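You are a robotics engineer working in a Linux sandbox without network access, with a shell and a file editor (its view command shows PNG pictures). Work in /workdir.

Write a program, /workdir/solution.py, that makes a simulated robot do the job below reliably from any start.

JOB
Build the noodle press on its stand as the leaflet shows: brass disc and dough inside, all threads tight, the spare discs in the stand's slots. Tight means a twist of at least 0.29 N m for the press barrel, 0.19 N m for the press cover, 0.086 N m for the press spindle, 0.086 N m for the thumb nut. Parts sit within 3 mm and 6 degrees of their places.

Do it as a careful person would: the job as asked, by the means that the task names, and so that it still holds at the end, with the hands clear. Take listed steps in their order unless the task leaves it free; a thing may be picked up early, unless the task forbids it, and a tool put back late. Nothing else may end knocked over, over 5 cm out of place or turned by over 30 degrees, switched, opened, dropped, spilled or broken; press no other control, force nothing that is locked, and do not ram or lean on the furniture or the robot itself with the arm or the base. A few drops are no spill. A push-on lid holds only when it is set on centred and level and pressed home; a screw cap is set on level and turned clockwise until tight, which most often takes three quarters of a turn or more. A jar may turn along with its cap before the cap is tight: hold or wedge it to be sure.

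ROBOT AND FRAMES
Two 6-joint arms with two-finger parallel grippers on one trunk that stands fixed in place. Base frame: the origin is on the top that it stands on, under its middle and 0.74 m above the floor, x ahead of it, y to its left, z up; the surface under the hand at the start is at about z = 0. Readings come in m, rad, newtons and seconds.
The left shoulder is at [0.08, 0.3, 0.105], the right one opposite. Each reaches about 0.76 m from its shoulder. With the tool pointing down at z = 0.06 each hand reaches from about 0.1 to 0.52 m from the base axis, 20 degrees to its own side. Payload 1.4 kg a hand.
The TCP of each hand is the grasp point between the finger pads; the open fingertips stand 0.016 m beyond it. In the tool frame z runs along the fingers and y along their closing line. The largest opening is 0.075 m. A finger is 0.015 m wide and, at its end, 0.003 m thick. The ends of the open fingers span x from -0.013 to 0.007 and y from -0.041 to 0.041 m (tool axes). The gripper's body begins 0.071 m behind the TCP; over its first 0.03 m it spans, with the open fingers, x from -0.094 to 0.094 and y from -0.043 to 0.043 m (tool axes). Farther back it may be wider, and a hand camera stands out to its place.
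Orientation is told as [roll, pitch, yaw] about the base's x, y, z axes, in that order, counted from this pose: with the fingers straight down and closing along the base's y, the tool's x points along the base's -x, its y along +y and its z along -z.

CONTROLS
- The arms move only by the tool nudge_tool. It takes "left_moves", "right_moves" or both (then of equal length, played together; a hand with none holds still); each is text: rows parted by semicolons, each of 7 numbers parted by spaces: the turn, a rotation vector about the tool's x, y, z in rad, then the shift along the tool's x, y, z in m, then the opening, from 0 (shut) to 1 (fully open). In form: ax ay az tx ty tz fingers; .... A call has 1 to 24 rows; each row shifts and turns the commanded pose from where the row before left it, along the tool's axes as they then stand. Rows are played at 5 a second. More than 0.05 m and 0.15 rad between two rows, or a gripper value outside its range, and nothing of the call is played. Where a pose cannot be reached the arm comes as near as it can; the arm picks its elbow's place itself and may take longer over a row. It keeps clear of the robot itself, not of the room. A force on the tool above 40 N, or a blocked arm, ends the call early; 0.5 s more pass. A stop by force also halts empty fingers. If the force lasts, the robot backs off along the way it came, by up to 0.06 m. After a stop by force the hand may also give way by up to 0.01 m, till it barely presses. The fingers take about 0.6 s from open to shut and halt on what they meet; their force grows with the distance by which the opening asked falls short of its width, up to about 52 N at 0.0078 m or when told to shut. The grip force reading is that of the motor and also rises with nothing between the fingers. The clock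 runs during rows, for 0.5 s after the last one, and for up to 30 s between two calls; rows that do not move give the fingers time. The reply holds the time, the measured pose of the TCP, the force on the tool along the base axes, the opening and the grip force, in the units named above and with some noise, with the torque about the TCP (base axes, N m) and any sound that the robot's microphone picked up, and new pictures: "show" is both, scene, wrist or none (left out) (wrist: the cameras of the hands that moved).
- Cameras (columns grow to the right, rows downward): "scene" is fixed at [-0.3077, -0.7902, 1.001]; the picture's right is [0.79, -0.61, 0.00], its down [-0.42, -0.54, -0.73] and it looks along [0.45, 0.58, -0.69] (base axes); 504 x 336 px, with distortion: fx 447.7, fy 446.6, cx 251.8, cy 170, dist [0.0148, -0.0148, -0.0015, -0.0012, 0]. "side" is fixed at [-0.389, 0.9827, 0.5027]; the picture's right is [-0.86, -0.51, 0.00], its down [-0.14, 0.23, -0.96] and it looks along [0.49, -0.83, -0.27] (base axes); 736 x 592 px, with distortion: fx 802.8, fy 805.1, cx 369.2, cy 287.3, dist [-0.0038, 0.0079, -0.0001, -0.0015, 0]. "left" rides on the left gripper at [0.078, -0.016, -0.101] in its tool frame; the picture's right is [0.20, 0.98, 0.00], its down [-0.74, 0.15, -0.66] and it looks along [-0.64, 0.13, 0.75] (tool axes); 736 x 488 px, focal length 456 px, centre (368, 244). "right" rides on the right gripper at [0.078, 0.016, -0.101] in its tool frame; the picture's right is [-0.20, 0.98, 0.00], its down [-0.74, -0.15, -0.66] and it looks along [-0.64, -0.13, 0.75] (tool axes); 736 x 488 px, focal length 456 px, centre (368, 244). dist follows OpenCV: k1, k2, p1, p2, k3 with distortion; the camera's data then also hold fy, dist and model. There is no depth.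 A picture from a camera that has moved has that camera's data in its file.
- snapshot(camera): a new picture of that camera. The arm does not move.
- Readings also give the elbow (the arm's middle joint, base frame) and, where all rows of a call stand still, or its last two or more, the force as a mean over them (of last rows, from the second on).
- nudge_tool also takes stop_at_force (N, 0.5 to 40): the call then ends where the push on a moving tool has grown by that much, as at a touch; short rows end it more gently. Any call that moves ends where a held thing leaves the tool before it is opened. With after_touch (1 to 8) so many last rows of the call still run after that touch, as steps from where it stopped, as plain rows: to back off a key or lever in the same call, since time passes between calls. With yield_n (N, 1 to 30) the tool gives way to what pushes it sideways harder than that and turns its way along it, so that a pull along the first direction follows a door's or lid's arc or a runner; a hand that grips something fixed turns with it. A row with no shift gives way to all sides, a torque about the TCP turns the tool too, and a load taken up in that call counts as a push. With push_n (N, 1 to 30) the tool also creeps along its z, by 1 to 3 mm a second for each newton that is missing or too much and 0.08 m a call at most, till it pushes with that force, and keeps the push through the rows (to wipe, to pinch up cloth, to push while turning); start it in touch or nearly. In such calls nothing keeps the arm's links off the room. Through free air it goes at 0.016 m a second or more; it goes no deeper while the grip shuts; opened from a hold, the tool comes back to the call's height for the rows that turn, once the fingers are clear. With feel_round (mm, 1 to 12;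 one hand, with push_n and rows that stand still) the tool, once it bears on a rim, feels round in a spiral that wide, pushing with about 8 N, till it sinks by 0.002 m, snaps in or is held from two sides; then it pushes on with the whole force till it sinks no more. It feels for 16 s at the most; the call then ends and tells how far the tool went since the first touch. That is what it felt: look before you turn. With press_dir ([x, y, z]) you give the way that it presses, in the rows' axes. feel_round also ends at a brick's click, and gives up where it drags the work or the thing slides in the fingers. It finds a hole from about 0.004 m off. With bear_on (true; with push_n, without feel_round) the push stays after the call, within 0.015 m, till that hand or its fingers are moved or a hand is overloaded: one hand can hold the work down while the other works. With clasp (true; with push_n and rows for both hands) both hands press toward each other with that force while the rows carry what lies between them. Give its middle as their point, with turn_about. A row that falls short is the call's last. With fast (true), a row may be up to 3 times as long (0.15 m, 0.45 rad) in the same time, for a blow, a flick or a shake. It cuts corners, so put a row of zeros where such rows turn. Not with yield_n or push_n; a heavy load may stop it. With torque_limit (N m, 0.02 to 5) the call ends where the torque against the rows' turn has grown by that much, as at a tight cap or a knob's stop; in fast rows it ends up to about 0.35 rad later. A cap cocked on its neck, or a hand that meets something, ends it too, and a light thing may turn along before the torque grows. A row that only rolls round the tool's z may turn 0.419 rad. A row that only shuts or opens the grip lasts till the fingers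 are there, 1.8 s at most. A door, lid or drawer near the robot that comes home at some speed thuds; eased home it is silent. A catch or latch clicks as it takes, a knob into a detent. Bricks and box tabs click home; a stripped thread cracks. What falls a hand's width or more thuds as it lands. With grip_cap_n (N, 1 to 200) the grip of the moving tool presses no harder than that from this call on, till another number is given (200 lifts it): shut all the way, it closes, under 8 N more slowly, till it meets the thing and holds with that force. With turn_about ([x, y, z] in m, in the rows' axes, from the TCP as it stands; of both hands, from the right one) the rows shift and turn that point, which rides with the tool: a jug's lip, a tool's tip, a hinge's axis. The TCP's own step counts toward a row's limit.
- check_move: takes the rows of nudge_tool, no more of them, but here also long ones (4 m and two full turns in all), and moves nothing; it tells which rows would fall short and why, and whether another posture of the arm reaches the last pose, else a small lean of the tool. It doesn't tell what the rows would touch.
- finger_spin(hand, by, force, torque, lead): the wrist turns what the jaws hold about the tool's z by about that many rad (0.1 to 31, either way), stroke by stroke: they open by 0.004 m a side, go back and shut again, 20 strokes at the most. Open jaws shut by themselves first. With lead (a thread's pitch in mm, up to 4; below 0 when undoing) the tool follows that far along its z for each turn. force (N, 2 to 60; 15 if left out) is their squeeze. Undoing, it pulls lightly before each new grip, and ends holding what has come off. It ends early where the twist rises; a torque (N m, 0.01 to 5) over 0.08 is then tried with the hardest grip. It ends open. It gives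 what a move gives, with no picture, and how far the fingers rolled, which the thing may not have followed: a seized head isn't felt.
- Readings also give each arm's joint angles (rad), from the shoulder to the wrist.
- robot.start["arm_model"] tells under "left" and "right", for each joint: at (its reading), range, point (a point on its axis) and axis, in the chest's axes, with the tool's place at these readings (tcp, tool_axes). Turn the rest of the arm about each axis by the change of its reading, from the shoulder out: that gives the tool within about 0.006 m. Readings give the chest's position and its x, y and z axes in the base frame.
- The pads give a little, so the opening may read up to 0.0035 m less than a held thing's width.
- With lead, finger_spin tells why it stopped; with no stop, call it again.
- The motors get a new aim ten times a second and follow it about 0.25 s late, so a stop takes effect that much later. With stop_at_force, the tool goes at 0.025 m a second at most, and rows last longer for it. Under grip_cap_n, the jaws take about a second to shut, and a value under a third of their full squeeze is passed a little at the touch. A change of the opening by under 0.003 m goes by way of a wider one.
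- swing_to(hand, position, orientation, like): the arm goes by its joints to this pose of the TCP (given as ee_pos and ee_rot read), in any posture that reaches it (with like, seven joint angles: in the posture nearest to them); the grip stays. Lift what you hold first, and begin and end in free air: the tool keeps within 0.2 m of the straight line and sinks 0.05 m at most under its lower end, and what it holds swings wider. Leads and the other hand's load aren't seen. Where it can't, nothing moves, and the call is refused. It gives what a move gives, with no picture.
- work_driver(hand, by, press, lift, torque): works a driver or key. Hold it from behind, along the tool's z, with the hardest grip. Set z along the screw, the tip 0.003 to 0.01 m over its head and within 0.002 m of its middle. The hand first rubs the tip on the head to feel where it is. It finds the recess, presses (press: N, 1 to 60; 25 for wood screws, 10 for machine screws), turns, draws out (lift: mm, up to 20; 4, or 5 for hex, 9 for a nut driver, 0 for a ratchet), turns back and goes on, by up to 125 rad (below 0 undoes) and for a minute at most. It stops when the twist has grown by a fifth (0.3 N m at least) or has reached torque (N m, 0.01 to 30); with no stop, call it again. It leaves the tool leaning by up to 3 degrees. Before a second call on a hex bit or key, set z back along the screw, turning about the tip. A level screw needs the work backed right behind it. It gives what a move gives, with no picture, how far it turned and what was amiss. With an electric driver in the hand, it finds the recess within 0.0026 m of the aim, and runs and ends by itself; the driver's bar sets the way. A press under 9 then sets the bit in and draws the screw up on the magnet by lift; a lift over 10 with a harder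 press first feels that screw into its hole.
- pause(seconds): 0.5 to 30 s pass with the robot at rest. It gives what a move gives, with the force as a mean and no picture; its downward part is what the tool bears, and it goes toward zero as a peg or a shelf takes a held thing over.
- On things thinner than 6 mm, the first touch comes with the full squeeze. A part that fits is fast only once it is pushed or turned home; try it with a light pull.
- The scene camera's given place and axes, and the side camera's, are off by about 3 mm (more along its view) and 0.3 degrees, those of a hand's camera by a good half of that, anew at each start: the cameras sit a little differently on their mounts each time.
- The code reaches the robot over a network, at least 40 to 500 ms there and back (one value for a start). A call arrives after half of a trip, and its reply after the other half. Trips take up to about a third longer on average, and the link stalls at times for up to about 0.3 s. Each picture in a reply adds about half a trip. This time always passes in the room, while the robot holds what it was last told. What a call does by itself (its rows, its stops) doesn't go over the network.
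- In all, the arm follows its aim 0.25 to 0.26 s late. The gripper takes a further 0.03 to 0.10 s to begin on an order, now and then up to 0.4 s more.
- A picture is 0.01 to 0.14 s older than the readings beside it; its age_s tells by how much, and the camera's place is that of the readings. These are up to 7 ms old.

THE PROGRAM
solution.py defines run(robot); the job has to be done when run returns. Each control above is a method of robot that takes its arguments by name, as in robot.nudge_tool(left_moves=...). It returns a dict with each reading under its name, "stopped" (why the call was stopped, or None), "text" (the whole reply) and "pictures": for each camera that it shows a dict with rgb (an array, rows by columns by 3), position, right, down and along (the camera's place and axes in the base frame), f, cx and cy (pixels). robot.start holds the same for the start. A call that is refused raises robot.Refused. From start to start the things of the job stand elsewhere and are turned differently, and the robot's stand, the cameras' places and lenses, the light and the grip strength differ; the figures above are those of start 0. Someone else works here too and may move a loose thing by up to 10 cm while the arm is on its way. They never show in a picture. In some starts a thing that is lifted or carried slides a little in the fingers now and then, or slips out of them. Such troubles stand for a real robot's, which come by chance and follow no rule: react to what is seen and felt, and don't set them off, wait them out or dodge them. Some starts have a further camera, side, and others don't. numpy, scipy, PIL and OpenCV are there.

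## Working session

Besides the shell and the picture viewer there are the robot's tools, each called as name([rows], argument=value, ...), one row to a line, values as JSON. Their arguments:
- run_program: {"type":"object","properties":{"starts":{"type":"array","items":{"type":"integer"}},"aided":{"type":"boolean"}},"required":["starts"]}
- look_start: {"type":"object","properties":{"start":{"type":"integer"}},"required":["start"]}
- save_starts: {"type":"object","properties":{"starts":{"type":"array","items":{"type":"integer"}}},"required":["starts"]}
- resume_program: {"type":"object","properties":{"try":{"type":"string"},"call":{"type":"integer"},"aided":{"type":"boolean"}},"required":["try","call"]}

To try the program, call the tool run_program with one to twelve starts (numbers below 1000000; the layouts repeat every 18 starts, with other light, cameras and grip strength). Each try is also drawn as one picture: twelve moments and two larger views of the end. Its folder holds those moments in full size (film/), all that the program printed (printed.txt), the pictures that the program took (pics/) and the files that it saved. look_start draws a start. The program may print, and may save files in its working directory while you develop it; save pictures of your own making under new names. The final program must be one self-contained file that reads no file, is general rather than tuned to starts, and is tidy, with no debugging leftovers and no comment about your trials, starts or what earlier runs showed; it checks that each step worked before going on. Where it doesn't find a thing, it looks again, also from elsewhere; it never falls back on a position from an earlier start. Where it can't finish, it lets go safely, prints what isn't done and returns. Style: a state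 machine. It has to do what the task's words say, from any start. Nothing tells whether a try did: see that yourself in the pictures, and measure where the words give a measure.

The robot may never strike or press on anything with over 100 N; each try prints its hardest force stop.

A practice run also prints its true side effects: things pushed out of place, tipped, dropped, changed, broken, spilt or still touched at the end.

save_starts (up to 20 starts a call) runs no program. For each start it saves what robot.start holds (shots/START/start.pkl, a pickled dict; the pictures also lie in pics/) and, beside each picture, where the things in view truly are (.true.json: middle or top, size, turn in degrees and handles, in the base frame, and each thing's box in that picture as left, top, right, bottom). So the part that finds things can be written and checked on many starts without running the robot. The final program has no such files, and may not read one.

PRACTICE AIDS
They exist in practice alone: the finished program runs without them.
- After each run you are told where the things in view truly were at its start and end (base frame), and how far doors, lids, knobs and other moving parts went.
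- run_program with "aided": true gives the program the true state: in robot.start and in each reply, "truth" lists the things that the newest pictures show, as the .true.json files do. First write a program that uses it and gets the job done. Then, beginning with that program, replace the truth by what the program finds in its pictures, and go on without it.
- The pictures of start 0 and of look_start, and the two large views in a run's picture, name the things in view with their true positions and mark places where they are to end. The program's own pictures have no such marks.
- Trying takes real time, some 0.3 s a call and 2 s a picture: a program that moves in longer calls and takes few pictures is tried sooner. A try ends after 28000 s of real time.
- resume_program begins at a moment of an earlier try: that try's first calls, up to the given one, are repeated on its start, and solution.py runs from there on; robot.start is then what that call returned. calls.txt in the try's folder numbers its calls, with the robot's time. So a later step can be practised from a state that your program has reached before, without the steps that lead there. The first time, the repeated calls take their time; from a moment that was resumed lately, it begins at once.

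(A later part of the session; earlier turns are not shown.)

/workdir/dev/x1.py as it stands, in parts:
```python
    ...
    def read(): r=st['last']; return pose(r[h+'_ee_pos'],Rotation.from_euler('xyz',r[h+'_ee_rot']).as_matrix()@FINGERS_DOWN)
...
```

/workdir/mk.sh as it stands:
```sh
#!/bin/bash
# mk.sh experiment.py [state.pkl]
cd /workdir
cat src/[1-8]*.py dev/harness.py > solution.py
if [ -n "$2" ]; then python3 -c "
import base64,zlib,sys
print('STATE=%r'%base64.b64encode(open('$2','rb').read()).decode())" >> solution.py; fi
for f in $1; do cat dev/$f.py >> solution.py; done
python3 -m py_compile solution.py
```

```bash
cd /workdir; cat src/45_room.py src/60_find.py
```

```text
# ---------------------------------------------------------------------------------------------
# What stands where, and the room that an arm takes up
# ---------------------------------------------------------------------------------------------

class Room:
    def __init__(self, board):
        self.board, self.stand = board, board @ STAND_ON_BOARD
        self.leaflets = [board @ pose([0.145, y, 0]) @ LEAFLET_LEAN for y in (-0.09, 0.09)]
        self.places = {name: board @ place for name, place in LAID_OUT.items()}
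        self.lost = dict.fromkeys(LOOSE)  # the last pose, if any, of each part that has to be sought
        self.mounted = []

    def put(self, name, place):
        self.places[name] = place
        self.lost.pop(name, None)

    def lose(self, name):
        self.lost[name] = self.places.pop(name)

    def move_stand(self, move):
        self.stand = move @ self.stand
        self.places.update({name: move @ self.places[name] for name in self.mounted})

    def thing(self, name):
        return KINDS[name].shape, self.places[name]

    def middle(self, name):
        return apply(self.places[name], KINDS[name].middle)

    def slabs(self):
        return [(BOARD, self.board), (STAND, self.stand)]

    def press(self, without=()):
        """The stand and what shows of the press so far."""
        return [(STAND, self.stand)] + [
            self.thing(name) for name, place in self.places.items()
            if norm((place - self.stand)[:2, 3]) < MM and name not in (*INNER, *without)]

    def things(self, without=()):
        return self.slabs() + [self.thing(name) for name in self.places if name not in without]

    def obstacles(self, without=()):
        return (self.things(without) + [(LEAFLET_ROOM, place) for place in self.leaflets]
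                + [(POLE, np.eye(4)), (PLATTER, self.board), (TABLE, np.eye(4))])

    def ground(self, points):
        """The height of the table, the board or the stand under each point."""
        heights = np.zeros(points.shape[:-1])
        for shape, place in self.slabs():
            slab = shape.prisms[0]
            heights[distance_beside(slab.outline, apply(inv(place), points)) < 0] = (
                place[2, 3] + slab.high)
        return heights

    def lowered(self, kind, places):
        """A part's poses moved up or down until it touches the ground."""
        corners = apply(places, kind.corners)
        return shifted(places, (self.ground(corners) - corners[..., 2]).max(-1)[..., None] * Z)

    def resting(self, kind, attitude, spots):
        """The poses of a part in this attitude, set down with its middle over each spot."""
        return self.lowered(kind, pose(spots) @ attitude @ pose(-kind.middle))

    def levelled(self, kind, place):
        """The pose in which a part that leans a little comes to rest."""
        return self.lowered(kind, turn_about(apply(place, kind.middle), -lean_of(place)) @ place)


# Balls (x, y, z, radius) in the tool frame that cover a shut finger, and the rest of a right hand.
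FINGER_BALLS = MM * np.array([
    [5, 1.5, 14.5, 1.5], [-6.5, 1.5, 14.5, 1.5], [5, 2.2, 5, 2.5], [4.5, 3, -5, 3.3],
    [4, 4, -15, 4.5], [2, 7, -28, 7.5], [0, 10, -42, 11], [-2, 13, -57, 16], [-13, 2, 6, 2.5],
    [-20, 3, -4, 3.3], [-7, 3, -4, 3.3], [-28, 4, -15, 4.5], [-11, 4, -15, 4.5], [-38, 6, -28, 7],
    [-18, 7, -30, 8], [-52, 8, -42, 9], [-26, 10, -43, 11], [-70, 11, -53, 13], [-88, 12, -61, 15],
    [-25, 13, -59, 15], [-48, 13, -59, 15]])
HAND_BALLS = MM * np.array(
    [[x, y, -81, 14] for x in (-6, -31, -57, -82) for y in (-31, 0, 31)]
    + [[10, 8, -118, 15], [35, 11, -116, 15], [60, 14, -113, 15], [86, 17, -110, 24],
       [-44, 0, -105, 38], [-80, 0, -100, 22], [-44, 0, -140, 37], [-44, 0, -175, 38]])
# The arm's balls: the two wrist motors, the forearm, and last the upper arm and the foot.
LINK_RADII = MM * np.array([41, 44, 42, 50, 60, 62, 48, 44, 44, 50, 52])
UPRIGHT_LINKS = 5
# Roughly what the robot itself keeps between the hand and the upper arm.
GUARD_BALLS = MM * np.array([[-35, 0, -115, 85], [76, 20, -155, 25]])


def ball_gaps(centres, radii, other_centres, other_radii):
    apart = norm(centres[..., :, None, :] - other_centres[..., None, :, :], axis=-1)
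    return (apart - radii[:, None] - other_radii).min((-1, -2))


# ---------------------------------------------------------------------------------------------
# Finding the loose parts
# ---------------------------------------------------------------------------------------------

TILE = 0.08
FIXTURES = Shape(*BOARD.prisms[1:])


def grid(half, step):
    marks = np.arange(-half, half + step / 2, step)
    return np.array([[x, y, 0] for x in marks for y in marks])


def tipped(angles, ways):
    """Attitudes that lean by each of these angles toward so many sides."""
    sides = np.arange(ways) * 2 * np.pi / ways
    return [about([np.cos(side), np.sin(side), 0], angle * DEG) for angle in angles for side in sides]


ATTITUDES = {RING: list(about(Z, np.array([0, 20, 40]) * DEG)),
             BARREL: tipped([0], 1) + tipped([90], 20)[:10],
             DOUGH: tipped([0], 1) + tipped([90], 12)[:6],
             PISTON: tipped([0], 1) + tipped([35], 4),
             COVER: tipped([0], 1) + tipped([15], 4),
             SPINDLE: tipped([84], 24),
             HANDLE: list(about(Z, np.arange(0, 180, 10) * DEG)),
             **{name: tipped([0], 1) for name in (NUT, BRASS, *SPARES)}}


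def best_views(views, points, count):
    """The views that show the most of these points from near by."""
    worth = np.array([view.sees(points).mean() / norm(view.eye - points.mean(0)) for view in views])
    return [views[i] for i in np.argsort(-worth)[:count] if worth[i] > 0.5]


def best_spot(views, room, kind, attitude, spots, slack):
    """How well the pictures show a part in this attitude at the best of these spots, and where."""
    places = room.resting(kind, attitude, spots)
    centre = places[len(places) // 2]
    rates = rate_moves(views, kind.shape, centre, places @ inv(centre), slack, 70)
    return rates.max(), places[rates.argmax()]


def best_first(found):
    return [place for _, place in sorted(found, key=lambda pair: -pair[0])]


def bore_shows(view, place):
    """1 if the nut shows a dark bore in an even face, -1 if not, and 0 if that side is averted."""
    rings = apply(place, np.c_[np.r_[circle(3), circle(17)], np.zeros(80)])
    bore, face = view.lab[view.index(view.project(rings))][:, 0].reshape(2, -1)
    contrast = np.median(face - bore) - 2.5 * np.median(np.abs(face - np.median(face))) - 5
    return np.sign(contrast) * (unit(place[:3, 3] - view.eye) @ place[:3, 2] > 0.45)


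def other_way_up(views, name, place, others=()):
    """By how much the pictures show a part better if it is turned over."""
    kind, gain, count = KINDS[name], 0, 40
    for view in views if name in (RING, PISTON, COVER, NUT) else []:
        for sign, guess in ((-2, place), (2, place @ kind.over)):
            fit = search([view], kind.shape, guess, spread(2.5, 1.5), apply(guess, kind.middle),
                         others, 3, 600)
            fit.score += 0.25 * bore_shows(view, fit.place) if name == NUT else 0
            gain, count = gain + sign * fit.evidence, count + fit.count
    return gain / count


def barrel_top(place, room):
    """The barrel's ends look alike. Its top is taken to point the way it last did, or at first
    upward or outward, until the other end fails to take the ring's thread."""
    last, middle = room.lost.get(BARREL), apply(place, KINDS[BARREL].middle)
    top = 2 * Z + unit(middle - room.stand[:3, 3]) if last is None else last[:3, 2]
    return place if place[:3, 2] @ top > 0 else place @ KINDS[BARREL].over


def settle(views, room, name, spot):
    """How well the pictures show a part near a spot, however it may lie there, and its pose."""
    kind, spots = KINDS[name], spot * [1, 1, 0] + grid(12 * MM, 3 * MM)
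    attitudes = tipped([0, 180], 1) + tipped([18, 38], 6) + tipped([90], 12) + tipped([135], 8)
    if name == RING:
        attitudes = [attitude @ turn for attitude in attitudes for turn in ATTITUDES[RING]]
    found = [best_spot(views, room, kind, attitude, spots, 3) for attitude in attitudes]
    places = [Fit(views, kind.shape, place, spread(4, 6), (8, 5, 4), (), spot).place
              for place in [found[0][1], *best_first(found[1:])[:7]]]
    place = max(places, key=lambda place: sum(
        Fit([view], kind.shape, place, spread(1.5, 0.5), (4, 3), (), spot).evidence for view in views))
    rate = rate_moves(views, kind.shape, place, np.eye(4)[None], 3)[0]
    if other_way_up(views, name, place) > 0.02 * place[2, 2]:
        place = search(views, kind.shape, place @ kind.over, spread(3, 3), spot, slack=3).place
    if norm(lean_of(place)) < (4 if name in (BARREL, HANDLE, SPINDLE) else 8) * DEG:
        place = room.levelled(kind, place)
    if name == BARREL:
        place = barrel_top(place, room)
    return rate, place


def sighting(views, room, name, tiles):
    """How well the pictures show a part within these square patches of ground, and its pose."""
    kind, found, spots = KINDS[name], [], []
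    for tile in tiles:
        patch = tile + grid(TILE / 2, 5 * MM)
        near = best_views(views, patch[::5] + 0.02 * Z, 5)
        found += [best_spot(near, room, kind, attitude, patch, 4)
                  for attitude in ATTITUDES[name] if near]
    taken, settled = room.things([name]) + [(PLATTER, room.board)], [(0.0, None)]
    for place in best_first(found):
        spot = apply(place, kind.middle)
        if (len(spots) < 3 and all(norm(spot - other) > 0.02 for other in spots)
                and all(shape.distance(apply(inv(at), spot)) > 3 * MM for shape, at in taken)):
            spots.append(spot)
            near = best_views(views, apply(place, kind.corners), 5)
            settled += [settle(near, room, name, spot)] if near else []
    return max(settled, key=lambda pair: pair[0])


def find_board(views):
    """The board's pose from the fixed cameras, and how well they show it."""
    shape, found = Group(Room(np.eye(4)).things()), []
    moves = pose(grid(0.1, 8 * MM))
    for spot in ([0.33, y, 0] for y in (-0.2, 0, 0.2)):
        for place in pose(spot) @ about(Z, np.arange(-24, 25, 3) * DEG):
            rates = rate_moves(views, shape, place, moves, 3)
            found.append((rates.max(), moves[rates.argmax()] @ place))
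    place = best_first(found)[0]
    fits = [Fit([view], shape, place, spread([8, 8, 0.01], [0.01, 0.01, 2]), (8, 5, 3, 2))
            for view in views]
    twist = np.average([twist_between(place, fit.place) for fit in fits], 0,
                       [fit.score * fit.count + 1e-6 for fit in fits])
    return twisted(place, twist, place[:3, 3]), max(rate for rate, _ in found)


def find_leaflet(views, board):
    """The leaflet's pose behind the board, and how well the pictures show it."""
    shifts = [[x * MM, y * MM, 0] for x in range(-30, 31, 3) for y in range(-160, 161, 4)]
    moves, found = board @ pose(shifts) @ inv(board), []
    for turn in about(Z, np.arange(-9, 10, 1.5) * DEG):
        place = board @ pose([0.157, 0, 0]) @ turn @ LEAFLET_LEAN
        rates = rate_moves(views, LEAFLET, place, moves, 4)
        found.append((rates.max(), moves[rates.argmax()] @ place))
    return best_first(found)[0], max(rate for rate, _ in found)


def holes_in_place(view, centre):
    """How many of the brass disc's 37 holes, on circles 5 mm apart, lie level round a centre."""
    light = view.lab[..., 0]
    around = cv2.morphologyEx(light, cv2.MORPH_CLOSE, np.ones((7, 7), np.uint8))
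    dark = (light == cv2.erode(light, np.ones((5, 5), np.uint8))) & (light < 0.85 * around)
    rays = view.rays(np.argwhere(dark)[:, ::-1])
    holes = view.eye - centre + rays * (centre - view.eye)[2] / rays[:, 2:]
    holes = holes[norm(holes, axis=1) < 18 * MM]
    radii = norm(holes - grid(1.6 * MM, 0.2 * MM)[:, None], axis=2)
    dbg("holes", (np.abs(wrap(radii, 5 * MM)) < 0.4 * MM).sum(1).max())
    return (np.abs(wrap(radii, 5 * MM)) < 0.4 * MM).sum(1).max()
```

```bash
cd /workdir; sleep 20; cut -c1-400 /tmp/m1.txt | tail -1; ./mk.sh "y1 y7"; df -h . | tail -1; du -sh runs
```

```text
9 12 |rin r37/1 |dis r15/1 |bar l22/0 Sr22,140/2 |rol r29/0 w17~ |pis l29/1 |cov r21/2 Sr29,119/2 w22~ |spi r37/0 Sl59,110/3 w88~ |han sq3 r0/7 r45/3 |nut r29/8 w48~ l30/2 w22~ W1 Sr59,110/3 |dis r19/1 |dis r19/1 w48~ w15~ w13~ w18~ |dis r19/0 w26~ w24~ 1211s cpu46
/dev/vda        252G  6.6G   75G   9% /
5.0G	runs
```

run_program(starts=[139,133,134,128,131,135,143,132], aided=true)

```text
start 139: the program ran to its end; ended at 1239 s after 738 calls; force stops 0; side effects: none; picture: runs/035_start139/film.png
truly, at the start (base frame, m): six-sided ring middle [0.335, 0.144, 0.02], turned -41.0 degrees; brass disc middle [0.35, 0.065, 0.021], turned -90.0 degrees; steel disc middle [0.251, -0.13, 0.035], turned 180.0 degrees; copper disc middle [0.251, -0.07, 0.035], turned 180.0 degrees; black disc middle [0.251, -0.1, 0.035], turned 180.0 degrees; dough roll middle [0.231, -0.03, 0.04], turned 37.0 degrees; piston middle [0.227, 0.151, 0.024], turned -64.0 degrees; cross handle middle [0.295, -0.355, 0.025], turned 0.0 degrees; press barrel middle [0.155, 0.08, 0.043], turned -75.0 degrees; press cover middle [0.413, -0.298, 0.025], turned 10.0 degrees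; press spindle middle [0.425, -0.355, 0.064], turned -90.0 degrees; thumb nut middle [0.433, -0.416, 0.01], turned -61.0 degrees; egg pakoda middle [0.368, 0.371, 0.025], turned 160.0 degrees; egg pakoda middle [0.444, 0.371, 0.025], turned -60.0 degrees; platter middle [0.45, 0.41, 0.006], turned -90.0 degrees; red chutney pot middle [0.528, 0.371, 0.026], turned -90.0 degrees
truly, at the end (base frame, m): six-sided ring middle [0.379, -0.075, 0.046], turned -97.0 degrees; brass disc middle [0.35, 0.065, 0.021], turned -90.0 degrees; steel disc middle [0.251, -0.13, 0.035], turned 180.0 degrees; copper disc middle [0.251, -0.07, 0.035], turned 180.0 degrees; black disc middle [0.251, -0.1, 0.035], turned 180.0 degrees; dough roll middle [0.231, -0.03, 0.04], turned 36.0 degrees; piston middle [0.227, 0.151, 0.024], turned -64.0 degrees; cross handle middle [0.295, -0.355, 0.025], turned 0.0 degrees; press barrel middle [0.379, -0.075, 0.085], turned 98.0 degrees; press cover middle [0.379, -0.075, 0.129], turned -37.0 degrees; press spindle middle [0.379, -0.075, 0.174], turned 14.0 degrees; thumb nut middle [0.379, -0.075, 0.224], turned 103.0 degrees; egg pakoda middle [0.368, 0.371, 0.025], turned 160.0 degrees; egg pakoda middle [0.444, 0.371, 0.025], turned -60.0 degrees; egg pakoda middle [0.368, 0.449, 0.025], turned 90.0 degrees; press stand middle [0.376, -0.12, 0.031], turned -93.0 degrees
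The press is built.

start 133: the program ran to its end; ended at 1748 s after 1084 calls; force stops 0; side effects: none; picture: runs/035_start133/film.png
truly, at the start (base frame, m): six-sided ring middle [0.204, 0.11, 0.018], turned -72.0 degrees; brass disc middle [0.35, 0.115, 0.021], turned -90.0 degrees; steel disc middle [0.251, -0.08, 0.035], turned 180.0 degrees; copper disc middle [0.251, -0.02, 0.035], turned 180.0 degrees; black disc middle [0.251, -0.05, 0.035], turned 180.0 degrees; dough roll middle [0.405, 0.178, 0.04], turned -19.0 degrees; piston middle [0.177, -0.091, 0.012], turned -18.0 degrees; cross handle middle [0.295, -0.305, 0.025], turned 0.0 degrees; press barrel middle [0.193, 0.269, 0.043], turned 60.0 degrees; press cover middle [0.487, -0.351, 0.019], turned 5.0 degrees; press spindle middle [0.425, -0.305, 0.064], turned -90.0 degrees; thumb nut middle [0.465, -0.185, 0.022], turned -173.0 degrees; egg pakoda middle [0.368, 0.421, 0.025], turned 160.0 degrees; egg pakoda middle [0.444, 0.421, 0.025], turned -60.0 degrees; red chutney pot middle [0.528, 0.421, 0.026], turned -90.0 degrees; platter middle [0.45, 0.46, 0.006], turned -90.0 degrees
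truly, at the end (base frame, m): six-sided ring middle [0.379, -0.023, 0.046], turned -96.0 degrees; brass disc middle [0.38, -0.022, 0.042], turned -111.0 degrees; steel disc middle [0.377, -0.09, 0.061], turned -3.0 degrees; copper disc middle [0.375, -0.121, 0.061], turned 177.0 degrees; black disc middle [0.373, -0.15, 0.061], turned 178.0 degrees; dough roll middle [0.379, -0.022, 0.071], turned -46.0 degrees; piston middle [0.38, -0.024, 0.11], turned 12.0 degrees; cross handle middle [0.38, -0.024, 0.209], turned 125.0 degrees; press barrel middle [0.379, -0.023, 0.085], turned -136.0 degrees; press cover middle [0.379, -0.023, 0.13], turned -80.0 degrees; press spindle middle [0.379, -0.023, 0.174], turned -54.0 degrees; thumb nut middle [0.379, -0.023, 0.224], turned -141.0 degrees; egg pakoda middle [0.368, 0.421, 0.025], turned 160.0 degrees; egg pakoda middle [0.444, 0.421, 0.025], turned -60.0 degrees; egg pakoda middle [0.368, 0.499, 0.025], turned 90.0 degrees; platter middle [0.45, 0.46, 0.006], turned -90.0 degrees
The press is built.

start 134: the program ran to its end; ended at 1885 s after 1071 calls; force stops 0; side effects: none; picture: runs/035_start134/film.png
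truly, at the start (base frame, m): six-sided ring middle [0.407, 0.162, 0.017], turned 145.0 degrees; brass disc middle [0.35, 0.015, 0.021], turned -90.0 degrees; steel disc middle [0.251, -0.18, 0.035], turned -180.0 degrees; copper disc middle [0.251, -0.12, 0.035], turned -180.0 degrees; black disc middle [0.251, -0.15, 0.035], turned -180.0 degrees; dough roll middle [0.302, 0.204, 0.028], turned 4.0 degrees; piston middle [0.16, -0.064, 0.012], turned -142.0 degrees; cross handle middle [0.295, -0.405, 0.025], turned 0.0 degrees; press barrel middle [0.187, 0.186, 0.024], turned 28.0 degrees; press cover middle [0.331, -0.484, 0.013], turned 125.0 degrees; press spindle middle [0.425, -0.405, 0.064], turned -90.0 degrees; thumb nut middle [0.509, -0.435, 0.01], turned 115.0 degrees; egg pakoda middle [0.368, 0.321, 0.025], turned 160.0 degrees; egg pakoda middle [0.444, 0.321, 0.025], turned -60.0 degrees; platter middle [0.45, 0.36, 0.006], turned -90.0 degrees; egg pakoda middle [0.368, 0.399, 0.025], turned 90.0 degrees
truly, at the end (base frame, m): six-sided ring middle [0.381, -0.125, 0.046], turned 26.0 degrees; brass disc middle [0.381, -0.124, 0.042], turned -109.0 degrees; steel disc middle [0.379, -0.192, 0.061], turned 180.0 degrees; copper disc middle [0.381, -0.222, 0.061], turned 180.0 degrees; black disc middle [0.379, -0.251, 0.061], turned -180.0 degrees; dough roll middle [0.38, -0.124, 0.071], turned -38.0 degrees; piston middle [0.381, -0.125, 0.11], turned 174.0 degrees; cross handle middle [0.381, -0.124, 0.209], turned 32.0 degrees; press barrel middle [0.381, -0.125, 0.085], turned -38.0 degrees; press cover middle [0.381, -0.125, 0.13], turned 94.0 degrees; press spindle middle [0.381, -0.125, 0.174], turned -55.0 degrees; thumb nut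 middle [0.381, -0.125, 0.224], turned 173.0 degrees; egg pakoda middle [0.368, 0.321, 0.025], turned 160.0 degrees; egg pakoda middle [0.368, 0.399, 0.025], turned 90.0 degrees; egg pakoda middle [0.444, 0.321, 0.025], turned -60.0 degrees; press stand middle [0.381, -0.17, 0.031], turned -91.0 degrees
The press is built.

start 128: the program ran to its end; ended at 1768 s after 1088 calls; force stops 0; side effects: none; picture: runs/035_start128/film.png
truly, at the start (base frame, m): six-sided ring middle [0.184, 0.2, 0.015], turned -94.0 degrees; brass disc middle [0.35, 0.115, 0.021], turned -90.0 degrees; steel disc middle [0.251, -0.08, 0.035], turned 180.0 degrees; copper disc middle [0.251, -0.02, 0.035], turned 180.0 degrees; black disc middle [0.251, -0.05, 0.035], turned 180.0 degrees; dough roll middle [0.162, 0.038, 0.019], turned -93.0 degrees; piston middle [0.279, 0.092, 0.024], turned -27.0 degrees; cross handle middle [0.295, -0.305, 0.025], turned 0.0 degrees; press barrel middle [0.251, 0.295, 0.043], turned -42.0 degrees; press cover middle [0.158, -0.124, 0.013], turned -123.0 degrees; press spindle middle [0.425, -0.305, 0.064], turned -90.0 degrees; thumb nut middle [0.387, -0.255, 0.022], turned 178.0 degrees; egg pakoda middle [0.368, 0.421, 0.025], turned 160.0 degrees; egg pakoda middle [0.444, 0.421, 0.025], turned -60.0 degrees; red chutney pot middle [0.528, 0.421, 0.026], turned -90.0 degrees; platter middle [0.45, 0.46, 0.006], turned -90.0 degrees
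truly, at the end (base frame, m): six-sided ring middle [0.379, -0.024, 0.046], turned -154.0 degrees; brass disc middle [0.379, -0.024, 0.042], turned -109.0 degrees; steel disc middle [0.38, -0.091, 0.061], turned -180.0 degrees; copper disc middle [0.38, -0.121, 0.061], turned -180.0 degrees; black disc middle [0.378, -0.151, 0.061], turned 180.0 degrees; dough roll middle [0.379, -0.024, 0.071], turned -121.0 degrees; piston middle [0.379, -0.024, 0.11], turned -37.0 degrees; cross handle middle [0.379, -0.025, 0.209], turned 33.0 degrees; press barrel middle [0.379, -0.024, 0.085], turned 97.0 degrees; press cover middle [0.379, -0.024, 0.13], turned 132.0 degrees; press spindle middle [0.379, -0.024, 0.174], turned -51.0 degrees; thumb nut middle [0.379, -0.024, 0.224], turned -119.0 degrees; egg pakoda middle [0.368, 0.421, 0.025], turned 160.0 degrees; egg pakoda middle [0.444, 0.421, 0.025], turned -60.0 degrees; egg pakoda middle [0.368, 0.499, 0.025], turned 90.0 degrees; platter middle [0.45, 0.46, 0.006], turned -90.0 degrees
The press is built.

start 131: the program ran to its end; ended at 1737 s after 1145 calls; force stops 0; side effects: none; picture: runs/035_start131/film.png
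truly, at the start (base frame, m): six-sided ring middle [0.171, 0.206, 0.008], turned 45.0 degrees; brass disc middle [0.35, 0.165, 0.021], turned -90.0 degrees; steel disc middle [0.251, -0.03, 0.035], turned 180.0 degrees; copper disc middle [0.251, 0.03, 0.035], turned 180.0 degrees; black disc middle [0.251, 0.0, 0.035], turned 180.0 degrees; dough roll middle [0.267, 0.112, 0.04], turned 144.0 degrees; piston middle [0.423, 0.35, 0.012], turned 149.0 degrees; cross handle middle [0.295, -0.255, 0.025], turned 0.0 degrees; press barrel middle [0.315, 0.379, 0.024], turned -175.0 degrees; press cover middle [0.499, -0.271, 0.013], turned -77.0 degrees; press spindle middle [0.425, -0.255, 0.064], turned -90.0 degrees; thumb nut middle [0.164, 0.001, 0.01], turned -176.0 degrees; egg pakoda middle [0.368, 0.471, 0.025], turned 160.0 degrees; egg pakoda middle [0.444, 0.471, 0.025], turned -60.0 degrees; red chutney pot middle [0.528, 0.471, 0.026], turned -90.0 degrees; platter middle [0.45, 0.51, 0.006], turned -90.0 degrees
truly, at the end (base frame, m): six-sided ring middle [0.38, 0.025, 0.046], turned -34.0 degrees; brass disc middle [0.38, 0.025, 0.042], turned -109.0 degrees; steel disc middle [0.38, -0.043, 0.061], turned 0.0 degrees; copper disc middle [0.38, -0.071, 0.061], turned 180.0 degrees; black disc middle [0.38, -0.102, 0.061], turned -180.0 degrees; dough roll middle [0.38, 0.026, 0.071], turned 129.0 degrees; piston middle [0.38, 0.025, 0.11], turned 102.0 degrees; cross handle middle [0.38, 0.025, 0.209], turned 105.0 degrees; press barrel middle [0.38, 0.025, 0.085], turned 79.0 degrees; press cover middle [0.38, 0.025, 0.13], turned -146.0 degrees; press spindle middle [0.38, 0.025, 0.174], turned -82.0 degrees; thumb nut middle [0.38, 0.025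, 0.224], turned -142.0 degrees; egg pakoda middle [0.368, 0.471, 0.025], turned 160.0 degrees; egg pakoda middle [0.444, 0.471, 0.025], turned -60.0 degrees; egg pakoda middle [0.368, 0.549, 0.025], turned 90.0 degrees; platter middle [0.45, 0.51, 0.006], turned -90.0 degrees
Setback in pick: the dough roll isn't where it was
Setback in pick: stopped in row 6 (left hand): the held thing left the tool; the commanded pose is now the measured one
The press is built.

start 135: the program ran to its end; ended at 1628 s after 1004 calls; force stops 0; side effects: none; picture: runs/035_start135/film.png
truly, at the start (base frame, m): six-sided ring middle [0.222, 0.198, 0.02], turned 30.0 degrees; brass disc middle [0.3, 0.065, 0.021], turned -90.0 degrees; steel disc middle [0.201, -0.13, 0.035], turned 180.0 degrees; copper disc middle [0.201, -0.07, 0.035], turned 180.0 degrees; black disc middle [0.201, -0.1, 0.035], turned 180.0 degrees; dough roll middle [0.13, -0.002, 0.028], turned -149.0 degrees; piston middle [0.388, 0.061, 0.024], turned -144.0 degrees; cross handle middle [0.245, -0.355, 0.025], turned 0.0 degrees; press barrel middle [0.316, 0.23, 0.043], turned -91.0 degrees; press cover middle [0.246, -0.29, 0.025], turned -156.0 degrees; press spindle middle [0.375, -0.355, 0.064], turned -90.0 degrees; thumb nut middle [0.395, -0.433, 0.01], turned 60.0 degrees; egg pakoda middle [0.394, 0.371, 0.025], turned -60.0 degrees; red chutney pot middle [0.478, 0.371, 0.026], turned -90.0 degrees; egg pakoda middle [0.318, 0.371, 0.025], turned 160.0 degrees; platter middle [0.4, 0.41, 0.006], turned -90.0 degrees
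truly, at the end (base frame, m): six-sided ring middle [0.33, -0.075, 0.046], turned -34.0 degrees; brass disc middle [0.331, -0.075, 0.042], turned -109.0 degrees; steel disc middle [0.201, -0.13, 0.035], turned 180.0 degrees; copper disc middle [0.201, -0.07, 0.035], turned 180.0 degrees; black disc middle [0.201, -0.1, 0.035], turned 180.0 degrees; dough roll middle [0.329, -0.076, 0.071], turned 169.0 degrees; piston middle [0.33, -0.075, 0.11], turned -147.0 degrees; cross handle middle [0.107, -0.049, 0.005], turned 77.0 degrees; press barrel middle [0.33, -0.075, 0.085], turned 74.0 degrees; press cover middle [0.33, -0.075, 0.13], turned 66.0 degrees; press spindle middle [0.33, -0.075, 0.174], turned -52.0 degrees; thumb nut middle [0.395, -0.433, 0.01], turned 60.0 degrees; egg pakoda middle [0.318, 0.371, 0.025], turned 160.0 degrees; egg pakoda middle [0.394, 0.371, 0.025], turned -60.0 degrees; bamboo parts board middle [0.29, -0.1, 0.02], turned -90.0 degrees; egg pakoda middle [0.318, 0.449, 0.025], turned 90.0 degrees
Setback in regrip: stopped in row 20 (right hand): the held thing left the tool; the commanded pose is now the measured one
Setback in find: the cross handle isn't in sight
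Setback in find: the cross handle isn't in sight
Setback in find: the cross handle isn't in sight
"solution.py", line 2354, in budget_hook
    if job.setbacks>3 or job.states>40: raise RuntimeError('BUDGET')
                                        ^^^^^^^^^^^^^^^^^^^^^^^^^^^^
RuntimeError: BUDGET

start 143: the program ran to its end; ended at 1718 s after 1092 calls; force stops 0; side effects: none; picture: runs/035_start143/film.png
truly, at the start (base frame, m): six-sided ring middle [0.273, 0.001, 0.02], turned -177.0 degrees; brass disc middle [0.35, 0.065, 0.021], turned -90.0 degrees; steel disc middle [0.251, -0.13, 0.035], turned 180.0 degrees; copper disc middle [0.251, -0.07, 0.035], turned 180.0 degrees; black disc middle [0.251, -0.1, 0.035], turned 180.0 degrees; dough roll middle [0.521, 0.151, 0.028], turned -145.0 degrees; piston middle [0.472, 0.225, 0.012], turned 25.0 degrees; cross handle middle [0.295, -0.355, 0.025], turned 0.0 degrees; press barrel middle [0.165, 0.004, 0.043], turned -126.0 degrees; press cover middle [0.331, -0.441, 0.013], turned 84.0 degrees; press spindle middle [0.425, -0.355, 0.064], turned -90.0 degrees; thumb nut middle [0.25, -0.413, 0.015], turned 164.0 degrees; egg pakoda middle [0.368, 0.371, 0.025], turned 160.0 degrees; egg pakoda middle [0.444, 0.371, 0.025], turned -60.0 degrees; platter middle [0.45, 0.41, 0.006], turned -90.0 degrees; red chutney pot middle [0.528, 0.371, 0.026], turned -90.0 degrees
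truly, at the end (base frame, m): six-sided ring middle [0.38, -0.075, 0.046], turned -154.0 degrees; brass disc middle [0.379, -0.074, 0.042], turned -110.0 degrees; steel disc middle [0.378, -0.142, 0.061], turned 179.0 degrees; copper disc middle [0.378, -0.172, 0.061], turned 179.0 degrees; black disc middle [0.377, -0.201, 0.061], turned 180.0 degrees; piston middle [0.379, -0.074, 0.11], turned -8.0 degrees; cross handle middle [0.38, -0.075, 0.209], turned 30.0 degrees; press barrel middle [0.38, -0.075, 0.085], turned 60.0 degrees; press cover middle [0.38, -0.075, 0.13], turned 32.0 degrees; press spindle middle [0.38, -0.075, 0.174], turned -54.0 degrees; thumb nut middle [0.38, -0.075, 0.224], turned -75.0 degrees; egg pakoda middle [0.368, 0.371, 0.025], turned 160.0 degrees; egg pakoda middle [0.444, 0.371, 0.025], turned -60.0 degrees; egg pakoda middle [0.368, 0.449, 0.025], turned 90.0 degrees; press stand middle [0.379, -0.12, 0.031], turned -91.0 degrees; platter middle [0.45, 0.41, 0.006], turned -90.0 degrees
The press is built.

start 132: the program ran to its end; ended at 1722 s after 1112 calls; force stops 0; side effects: none; picture: runs/035_start132/film.png
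truly, at the start (base frame, m): six-sided ring middle [0.247, 0.267, 0.02], turned -126.0 degrees; brass disc middle [0.35, 0.215, 0.021], turned -90.0 degrees; steel disc middle [0.251, 0.02, 0.035], turned -180.0 degrees; copper disc middle [0.251, 0.08, 0.035], turned 180.0 degrees; black disc middle [0.251, 0.05, 0.035], turned -180.0 degrees; dough roll middle [0.153, 0.161, 0.028], turned -75.0 degrees; piston middle [0.202, 0.121, 0.021], turned 85.0 degrees; cross handle middle [0.295, -0.205, 0.025], turned 0.0 degrees; press barrel middle [0.5, 0.406, 0.024], turned 172.0 degrees; press cover middle [0.421, -0.304, 0.013], turned -52.0 degrees; press spindle middle [0.425, -0.205, 0.064], turned -90.0 degrees; thumb nut middle [0.24, -0.157, 0.022], turned -31.0 degrees; noodle press leaflet middle [0.596, 0.139, 0.133], turned -87.0 degrees; egg pakoda middle [0.368, 0.521, 0.025], turned 160.0 degrees; egg pakoda middle [0.444, 0.521, 0.025], turned -60.0 degrees; red chutney pot middle [0.528, 0.521, 0.026], turned -90.0 degrees
truly, at the end (base frame, m): six-sided ring middle [0.38, 0.075, 0.046], turned 146.0 degrees; brass disc middle [0.381, 0.075, 0.042], turned -109.0 degrees; steel disc middle [0.379, 0.008, 0.061], turned 179.0 degrees; copper disc middle [0.38, -0.021, 0.061], turned 179.0 degrees; black disc middle [0.379, -0.051, 0.061], turned 179.0 degrees; dough roll middle [0.379, 0.076, 0.071], turned -107.0 degrees; piston middle [0.38, 0.075, 0.11], turned 6.0 degrees; cross handle middle [0.38, 0.075, 0.209], turned 26.0 degrees; press barrel middle [0.38, 0.075, 0.085], turned -46.0 degrees; press cover middle [0.38, 0.075, 0.13], turned -147.0 degrees; press spindle middle [0.38, 0.075, 0.174], turned -70.0 degrees; thumb nut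 middle [0.38, 0.075, 0.224], turned 21.0 degrees; egg pakoda middle [0.368, 0.521, 0.025], turned 160.0 degrees; bamboo parts board middle [0.34, 0.05, 0.02], turned -90.0 degrees; egg pakoda middle [0.444, 0.521, 0.025], turned -60.0 degrees; press stand middle [0.379, 0.03, 0.031], turned -91.0 degrees
The press is built.
```

```bash
cd /workdir; grep -n "==\|SETBACK\|!!\|find\|in hand\|width" runs/035_start135/log.txt | sed -n '/pick cross/,$p' | cut -c1-220 | head -50
```

```text
808: 672  1126 == pick cross handle real 1439
820: 685  1150 width 19.80 27.30
821: 686  1152   !! MOVED cross handle [0.245, -0.355, 0.025] [0.245, -0.355, 0.054] 0.00 0
823: 687  1152 in hand 0.64 120 [ 0.49 -0.08 -0.83  0.12  0.03 -0.09] gain 0.00 width 19.80
824: 687  1152 == carry cross handle real 1461
826: 687  1152 == regrip cross handle real 1461
828: 689  1160   !! stopped in row 20 (right hand): the held thing left the tool; the commanded pose is now the measured one
829: 689  1160 SETBACK stopped in row 20 (right hand): the held thing left the tool; the commanded pose is now the measured one
830: 689  1160 == recover cross handle real 1467
831: 691  1162 == find cross handle real 1468
849: 709  1185 find cross handle 0.19 (array([ 164.73, -117.58,   62.77]), np.float64(90.0))
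901: 785  1286 find cross handle 0.12 (array([110.97, -46.79,  23.67]), np.float64(38.84590676545528))
908: 794  1310 find cross handle 0.13 (array([108.  , -48.98,   6.34]), np.float64(14.96127849090227))
909: 794  1310 SETBACK the cross handle isn't in sight
910: 794  1310 == recover cross handle real 1604
911: 796  1324 == find cross handle real 1611
929: 814  1347 find cross handle 0.14 (array([166.  ,   3.05,  67.3 ]), np.float64(90.0))
981: 890  1448 find cross handle 0.13 (array([111.33, -46.42,  24.74]), np.float64(40.084884010993086))
988: 899  1472 find cross handle 0.14 (array([108.06, -50.91,  13.71]), np.float64(30.95529122523394))
989: 899  1472 SETBACK the cross handle isn't in sight
990: 899  1472 == recover cross handle real 1747
991: 901  1484 == find cross handle real 1752
1009: 919  1507 find cross handle 0.15 (array([165.73,  -8.58,  62.72]), np.float64(90.0))
1061: 995  1605 find cross handle 0.13 (array([110.75, -47.51,  23.52]), np.float64(39.174288826036246))
1068:1004  1628 find cross handle 0.21 (array([ 495.32, -349.39,   49.98]), np.float64(51.36814315391321))
1069:1004  1628 SETBACK the cross handle isn't in sight
1070:1004  1628 == recover cross handle real 1883
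```

```bash
cd /workdir; cat > dev/t3.py <<'E'
import glob,re,sys
P={'barrel':2,'cover':2,'spindle':4,'nut':3}
for part in P:
  for run in sorted(glob.glob('/workdir/runs/%s*'%sys.argv[1])):
    L=open(run+'/log.txt').read().split('\n'); o=[]; on=False; n=0
    for i,l in enumerate(L):
        if '==' in l:
            if on and 'check' in l: break
            on='tighten' in l and part in l
            if on: o=[]; n+=1
        if on and ' twist ' in l:
            y=[int(v) for v in re.findall(r'yaw (-?\d+)',L[i+1])]
            o.append(((y[0]-y[P[part]])%360,float(l.split()[4]),y[1]))
    if o: print(part,run[-3:],'x%d'%n,' '.join('%d:%d'%((a-o[-1][0]+180)%360-180,100*t) for a,t,s in o),'stand',o[0][2],o[-1][2])
E
python3 dev/t3.py 035
```

```text
barrel 128 x1 8:16 6:21 6:25 4:32 4:35 4:17 4:28 2:41 1:50 0:66 stand -90 -90
barrel 131 x1 6:11 5:25 5:27 3:35 1:44 0:63 stand -90 -90
barrel 132 x1 2:10 2:19 2:19 1:41 0:61 stand -90 -90
barrel 133 x1 5:10 5:12 4:23 3:35 1:56 0:57 0:73 stand -90 -91
barrel 134 x1 8:8 8:19 7:10 7:6 7:11 6:28 5:19 4:28 2:41 1:47 0:62 stand -90 -90
barrel 135 x1 8:19 8:19 6:28 5:28 3:39 2:43 1:48 0:61 stand -90 -90
barrel 139 x2 0:12 0:5 1:19 0:23 0:45 0:72 stand -92 -92
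barrel 143 x1 9:14 8:13 7:17 5:24 3:31 3:35 1:46 0:59 stand -90 -90
cover 128 x1 12:18 12:18 12:22 11:38 9:34 7:33 5:35 3:34 1:41 0:56 stand -90 -90
cover 131 x1 11:15 11:19 12:19 10:28 8:35 6:38 5:38 2:38 1:47 0:44 0:27 0:21 0:36 0:74 stand -90 -90
cover 132 x1 21:14 20:24 18:16 17:23 15:27 13:33 11:28 9:32 8:37 5:36 3:28 1:40 1:45 0:64 stand -90 -91
cover 133 x1 19:18 17:23 16:23 14:24 12:31 10:27 8:37 6:36 4:36 2:33 1:53 0:65 stand -91 -92
cover 134 x1 15:17 15:14 14:20 12:26 10:30 9:31 7:34 5:31 3:33 1:38 0:70 stand -90 -90
cover 135 x1 15:14 15:25 14:27 12:31 10:32 8:36 6:36 4:38 2:36 1:48 0:72 stand -90 -90
cover 139 x1 18:22 19:17 17:23 14:28 13:27 11:30 9:30 7:34 5:40 3:37 2:40 0:42 0:56 stand -92 -93
cover 143 x1 20:18 19:13 18:24 16:21 14:26 12:35 10:34 8:30 6:35 5:34 2:37 1:51 0:62 stand -90 -91
spindle 128 x2 9:8 8:4 7:7 5:7 4:8 2:7 1:9 0:16 0:12 0:24 0:32 0:33 0:33 0:47 stand -90 -90
spindle 131 x2 9:11 8:7 6:5 5:9 3:10 2:8 0:7 1:21 1:22 0:38 stand -90 -90
spindle 132 x2 7:9 5:5 4:5 2:11 1:12 0:23 -1:23 -1:32 -1:35 0:37 stand -91 -91
spindle 133 x2 13:5 11:5 10:5 8:4 7:3 5:7 4:8 2:6 1:5 1:24 0:24 1:33 0:36 stand -92 -92
spindle 134 x1 5:6 3:7 2:5 0:12 0:20 0:26 0:40 stand -90 -90
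spindle 135 x2 11:6 9:8 8:3 6:8 5:7 3:4 2:5 0:10 0:15 0:24 -1:24 0:26 0:33 0:38 stand -90 -90
spindle 139 x1 7:13 6:15 5:15 3:19 2:14 0:11 0:26 0:28 0:28 0:30 0:37 stand -93 -93
spindle 143 x2 11:7 9:5 8:3 6:2 5:7 3:5 2:7 0:7 -1:3 0:27 0:37 stand -91 -91
nut 128 x1 7:16 5:15 4:15 3:24 2:17 1:23 0:36 stand -90 -90
nut 131 x1 8:2 8:13 8:20 7:21 5:31 4:23 3:26 1:30 0:39 stand -90 -90
nut 132 x2 3:13 3:20 2:28 2:30 1:31 0:36 stand -91 -91
nut 133 x1 9:15 9:19 7:17 6:27 5:23 3:27 2:22 0:38 stand -92 -92
nut 134 x2 1:16 0:15 1:26 0:38 stand -91 -91
nut 139 x1 6:16 4:15 3:16 2:14 0:20 0:27 0:19 0:18 0:11 0:14 0:9 0:6 0:14 0:17 0:33 0:42 stand -93 -93
nut 143 x2 1:17 0:22 0:38 stand -91 -91
```

```bash
cd /workdir; sed -n 826,912p runs/035_start135/log.txt | cut -c1-160 | grep -v "^.\{11\}way"; ls runs/035_start135/pics | awk -F_ '$1>=0' | tail -130 | head -70 | tr '\n' ' '; cat dev/k1.py; grep -n "HANDLE" src/25_parts.py
```

```text
 687  1152 == regrip cross handle real 1461
 689  1160   !! stopped in row 20 (right hand): the held thing left the tool; the commanded pose is now the measured one
 689  1160 SETBACK stopped in row 20 (right hand): the held thing left the tool; the commanded pose is now the measured one
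 689  1160 == recover cross handle real 1467
 691  1162 == find cross handle real 1468
 694  1167 cal right 0.48 203 [-0.69  0.77  0.36 -0.22 -0.09 -0.04]
 697  1170 cal right 0.58 239 [-0.53 -0.25  0.35 -0.03 -0.05 -0.1 ]
 700  1173 cal right 0.62 232 [-0.18 -0.23 -0.21  0.11 -0.11  0.03]
 700  1173   aligned 0.50 144 [ 0.94 -0.57 -0.6   0.24 -0.    0.01]
 700  1173   aligned 0.55 142 [ 0.59  0.31 -0.46  0.02  0.06 -0.  ]
 700  1173   aligned 0.58 147 [ 0.18  0.31  0.16 -0.08  0.05 -0.01]
 700  1173 square 38.91 0.47 [46 46 45 39 30 24 20 19 16 16 15 14 14 13 13 13 14 13 12 11 10 11 13 17 19 27 35 40 42 44]
 700  1173   TRUTH spindle [330 -75 122 225] yaw -52 tilt 0
 703  1178 cal right 0.60 784 [ 0.27 -0.43  1.04  0.01  0.25  0.01]
 706  1182 cal right 0.57 466 [ 0.6  -0.94  0.37  0.12  0.06  0.28]
 709  1185 cal right 0.63 216 [ 0.73  0.48 -0.56  0.15  0.04  0.15]
 709  1185 find cross handle 0.19 (array([ 164.73, -117.58,   62.77]), np.float64(90.0))
 714  1196 cal left 0.56 651 [ 0.52  0.16  0.14  0.3  -0.13  0.1 ]
 717  1200 cal left 0.54 341 [ 1.5  -0.05 -0.09 -0.05 -0.02 -0.04]
 720  1203 cal left 0.53 1215 [ 0.4   0.7  -0.22 -0.01 -0.02  0.  ]
 723  1206 cal left 0.52 845 [0.5  0.3  0.04 0.04 0.08 0.  ]
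 726  1211 cal left 0.51 1129 [ 1.06  1.25 -0.15  0.05 -0.04  0.04]
 729  1214 cal left 0.58 234 [ 0.57 -0.11  0.37  0.01 -0.18 -0.02]
 732  1218 cal left 0.63 156 [ 0.05 -0.47  0.33  0.05  0.08 -0.03]
 735  1222 cal left 0.56 112 [ 0.1  -0.27  0.33 -0.08  0.13  0.2 ]
 738  1225 cal left 0.46 85 [ 0.08  0.06 -0.13  0.03 -0.13 -0.09]
 741  1229 cal left 0.59 973 [-0.49  1.09  0.1  -0.06 -0.23  0.01]
 744  1233 cal left 0.60 36 [ 0.36  0.24  0.14  0.04 -0.09  0.04]
 747  1237 cal left 0.52 22 [ 0.57  0.11  0.35 -0.04 -0.19  0.03]
 752  1244 cal right 0.62 766 [ 0.54 -0.86  0.08  0.07 -0.1   0.02]
 755  1247 cal right 0.58 934 [ 0.69 -0.66  0.43 -0.04  0.03  0.12]
 758  1250 cal right 0.57 587 [ 0.36  0.47 -0.06 -0.01 -0.06  0.03]
 761  1254 cal right 0.62 753 [-0.17  0.09  0.03  0.06 -0.03  0.13]
 764  1258 cal right 0.65 179 [ 0.49 -0.17 -0.09 -0.06  0.01  0.01]
 767  1262 cal right 0.54 706 [ 0.83 -0.29  0.27 -0.04 -0.01  0.18]
 770  1267 cal right 0.59 998 [ 0.6   0.01  0.22  0.12 -0.05  0.14]
 773  1270 cal right 0.58 648 [ 0.64 -0.46 -0.27  0.1   0.03  0.12]
 776  1273 cal right 0.59 459 [ 0.1   0.24  0.2  -0.    0.06 -0.05]
 779  1277 cal right 0.57 931 [ 0.22 -1.    0.19  0.12 -0.24  0.08]
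 782  1282 cal right 0.59 233 [ 0.98  0.39  0.19 -0.01  0.08 -0.12]
 785  1286 cal right 0.67 252 [ 0.35  0.63  0.2  -0.02  0.05 -0.  ]
 785  1286 leaflet 0.32 [ 0.16 -0.05  0.  ]
 785  1286 find cross handle 0.12 (array([110.97, -46.79,  23.67]), np.float64(38.84590676545528))
 788  1303 cal right 0.57 876 [ 0.44 -0.27  0.7   0.02  0.25  0.06]
 791  1307 cal right 0.59 537 [ 0.41 -0.9  -0.27  0.15 -0.    0.21]
 794  1310 cal right 0.66 187 [ 0.15  0.04 -0.64  0.19 -0.01  0.11]
 794  1310 find cross handle 0.13 (array([108.  , -48.98,   6.34]), np.float64(14.96127849090227))
 794  1310 SETBACK the cross handle isn't in sight
 794  1310 == recover cross handle real 1604
 796  1324 == find cross handle real 1611
790_left.json 790_left.png 793_left.json 793_left.png 796_left.json 796_left.png 799_left.json 799_left.png 802_left.json 802_left.png 808_right.json 808_right.png 811_right.json 811_right.png 814_right.json 814_right.png 817_right.json 817_right.png 820_right.json 820_right.png 823_right.json 823_right.png 826_right.json 826_right.png 829_right.json 829_right.png 832_right.json 832_right.png 835_right.json 835_right.png 838_right.json 838_right.png 841_right.json 841_right.png 844_right.json 844_right.png 848_right.json 848_right.png 851_right.json 851_right.png 856_right.json 856_right.png 859_right.json 859_right.png 862_right.json 862_right.png 865_right.json 865_right.png 868_right.json 868_right.png 871_right.json 871_right.png 876_left.json 876_left.png 879_left.json 879_left.png 882_left.json 882_left.png 885_left.json 885_left.png 888_left.json 888_left.png 892_left.json 892_left.png 895_left.json 895_left.png 898_left.json 898_left.png 901_left.json 901_left.png from off import *
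def crop(v,c,rad,items,n=240):
    r=rad*v.focal[0]/norm(c-v.eye); sc=n/2/r; u=v.project(c)
    M=np.array([[sc,0,n/2-sc*u[0]],[0,sc,n/2-sc*u[1]]]); im=cv2.warpAffine(np.ascontiguousarray(v.rgb[:,:,::-1]),M,(n,n),flags=cv2.INTER_CUBIC)
    for k,(s,p) in enumerate(items[:1]):
        q,_=v.contour(s,p); q=q[v.sees(q,items[:k]+items[k+1:])]
        for w in v.project(q)*sc+M[:,2]: cv2.circle(im,(int(round(w[0])),int(round(w[1]))),1,(0,255,0),-1)
    return np.ascontiguousarray(im[::-1,::-1])
def sheet(ims,cols):
    ims=ims+[0*ims[0]]*(-len(ims)%cols); cv2.imwrite('v/a.png',np.vstack([np.hstack(ims[i:i+cols]) for i in range(0,len(ims),cols)]))
if __name__=='__main__':
  ims=[]
  for f in sorted(glob.glob('runs/%s/k_%s_*.pkl'%(sys.argv[1],sys.argv[2]))):
    V,seat,job,T=kept(f)
    if sys.argv[3] in job.step.name:
        ims+=[crop(v,apply(seat,job.step.kind.middle),0.045,[(job.step.kind.shape,seat)]+job.room.things([job.step.name]),200) for v in V]
  sheet(ims[:24],6)
7:HANDLE, NUT = "cross handle", "thumb nut"
27:            HANDLE: pose([-0.045, -0.255, 0.02]),
118:    HANDLE: Kind(Shape(Prism(rectangle(109.8, 20.1), 0, 10.1, [rectangle(10.2, 10.2)], bevel=3.8)),
```

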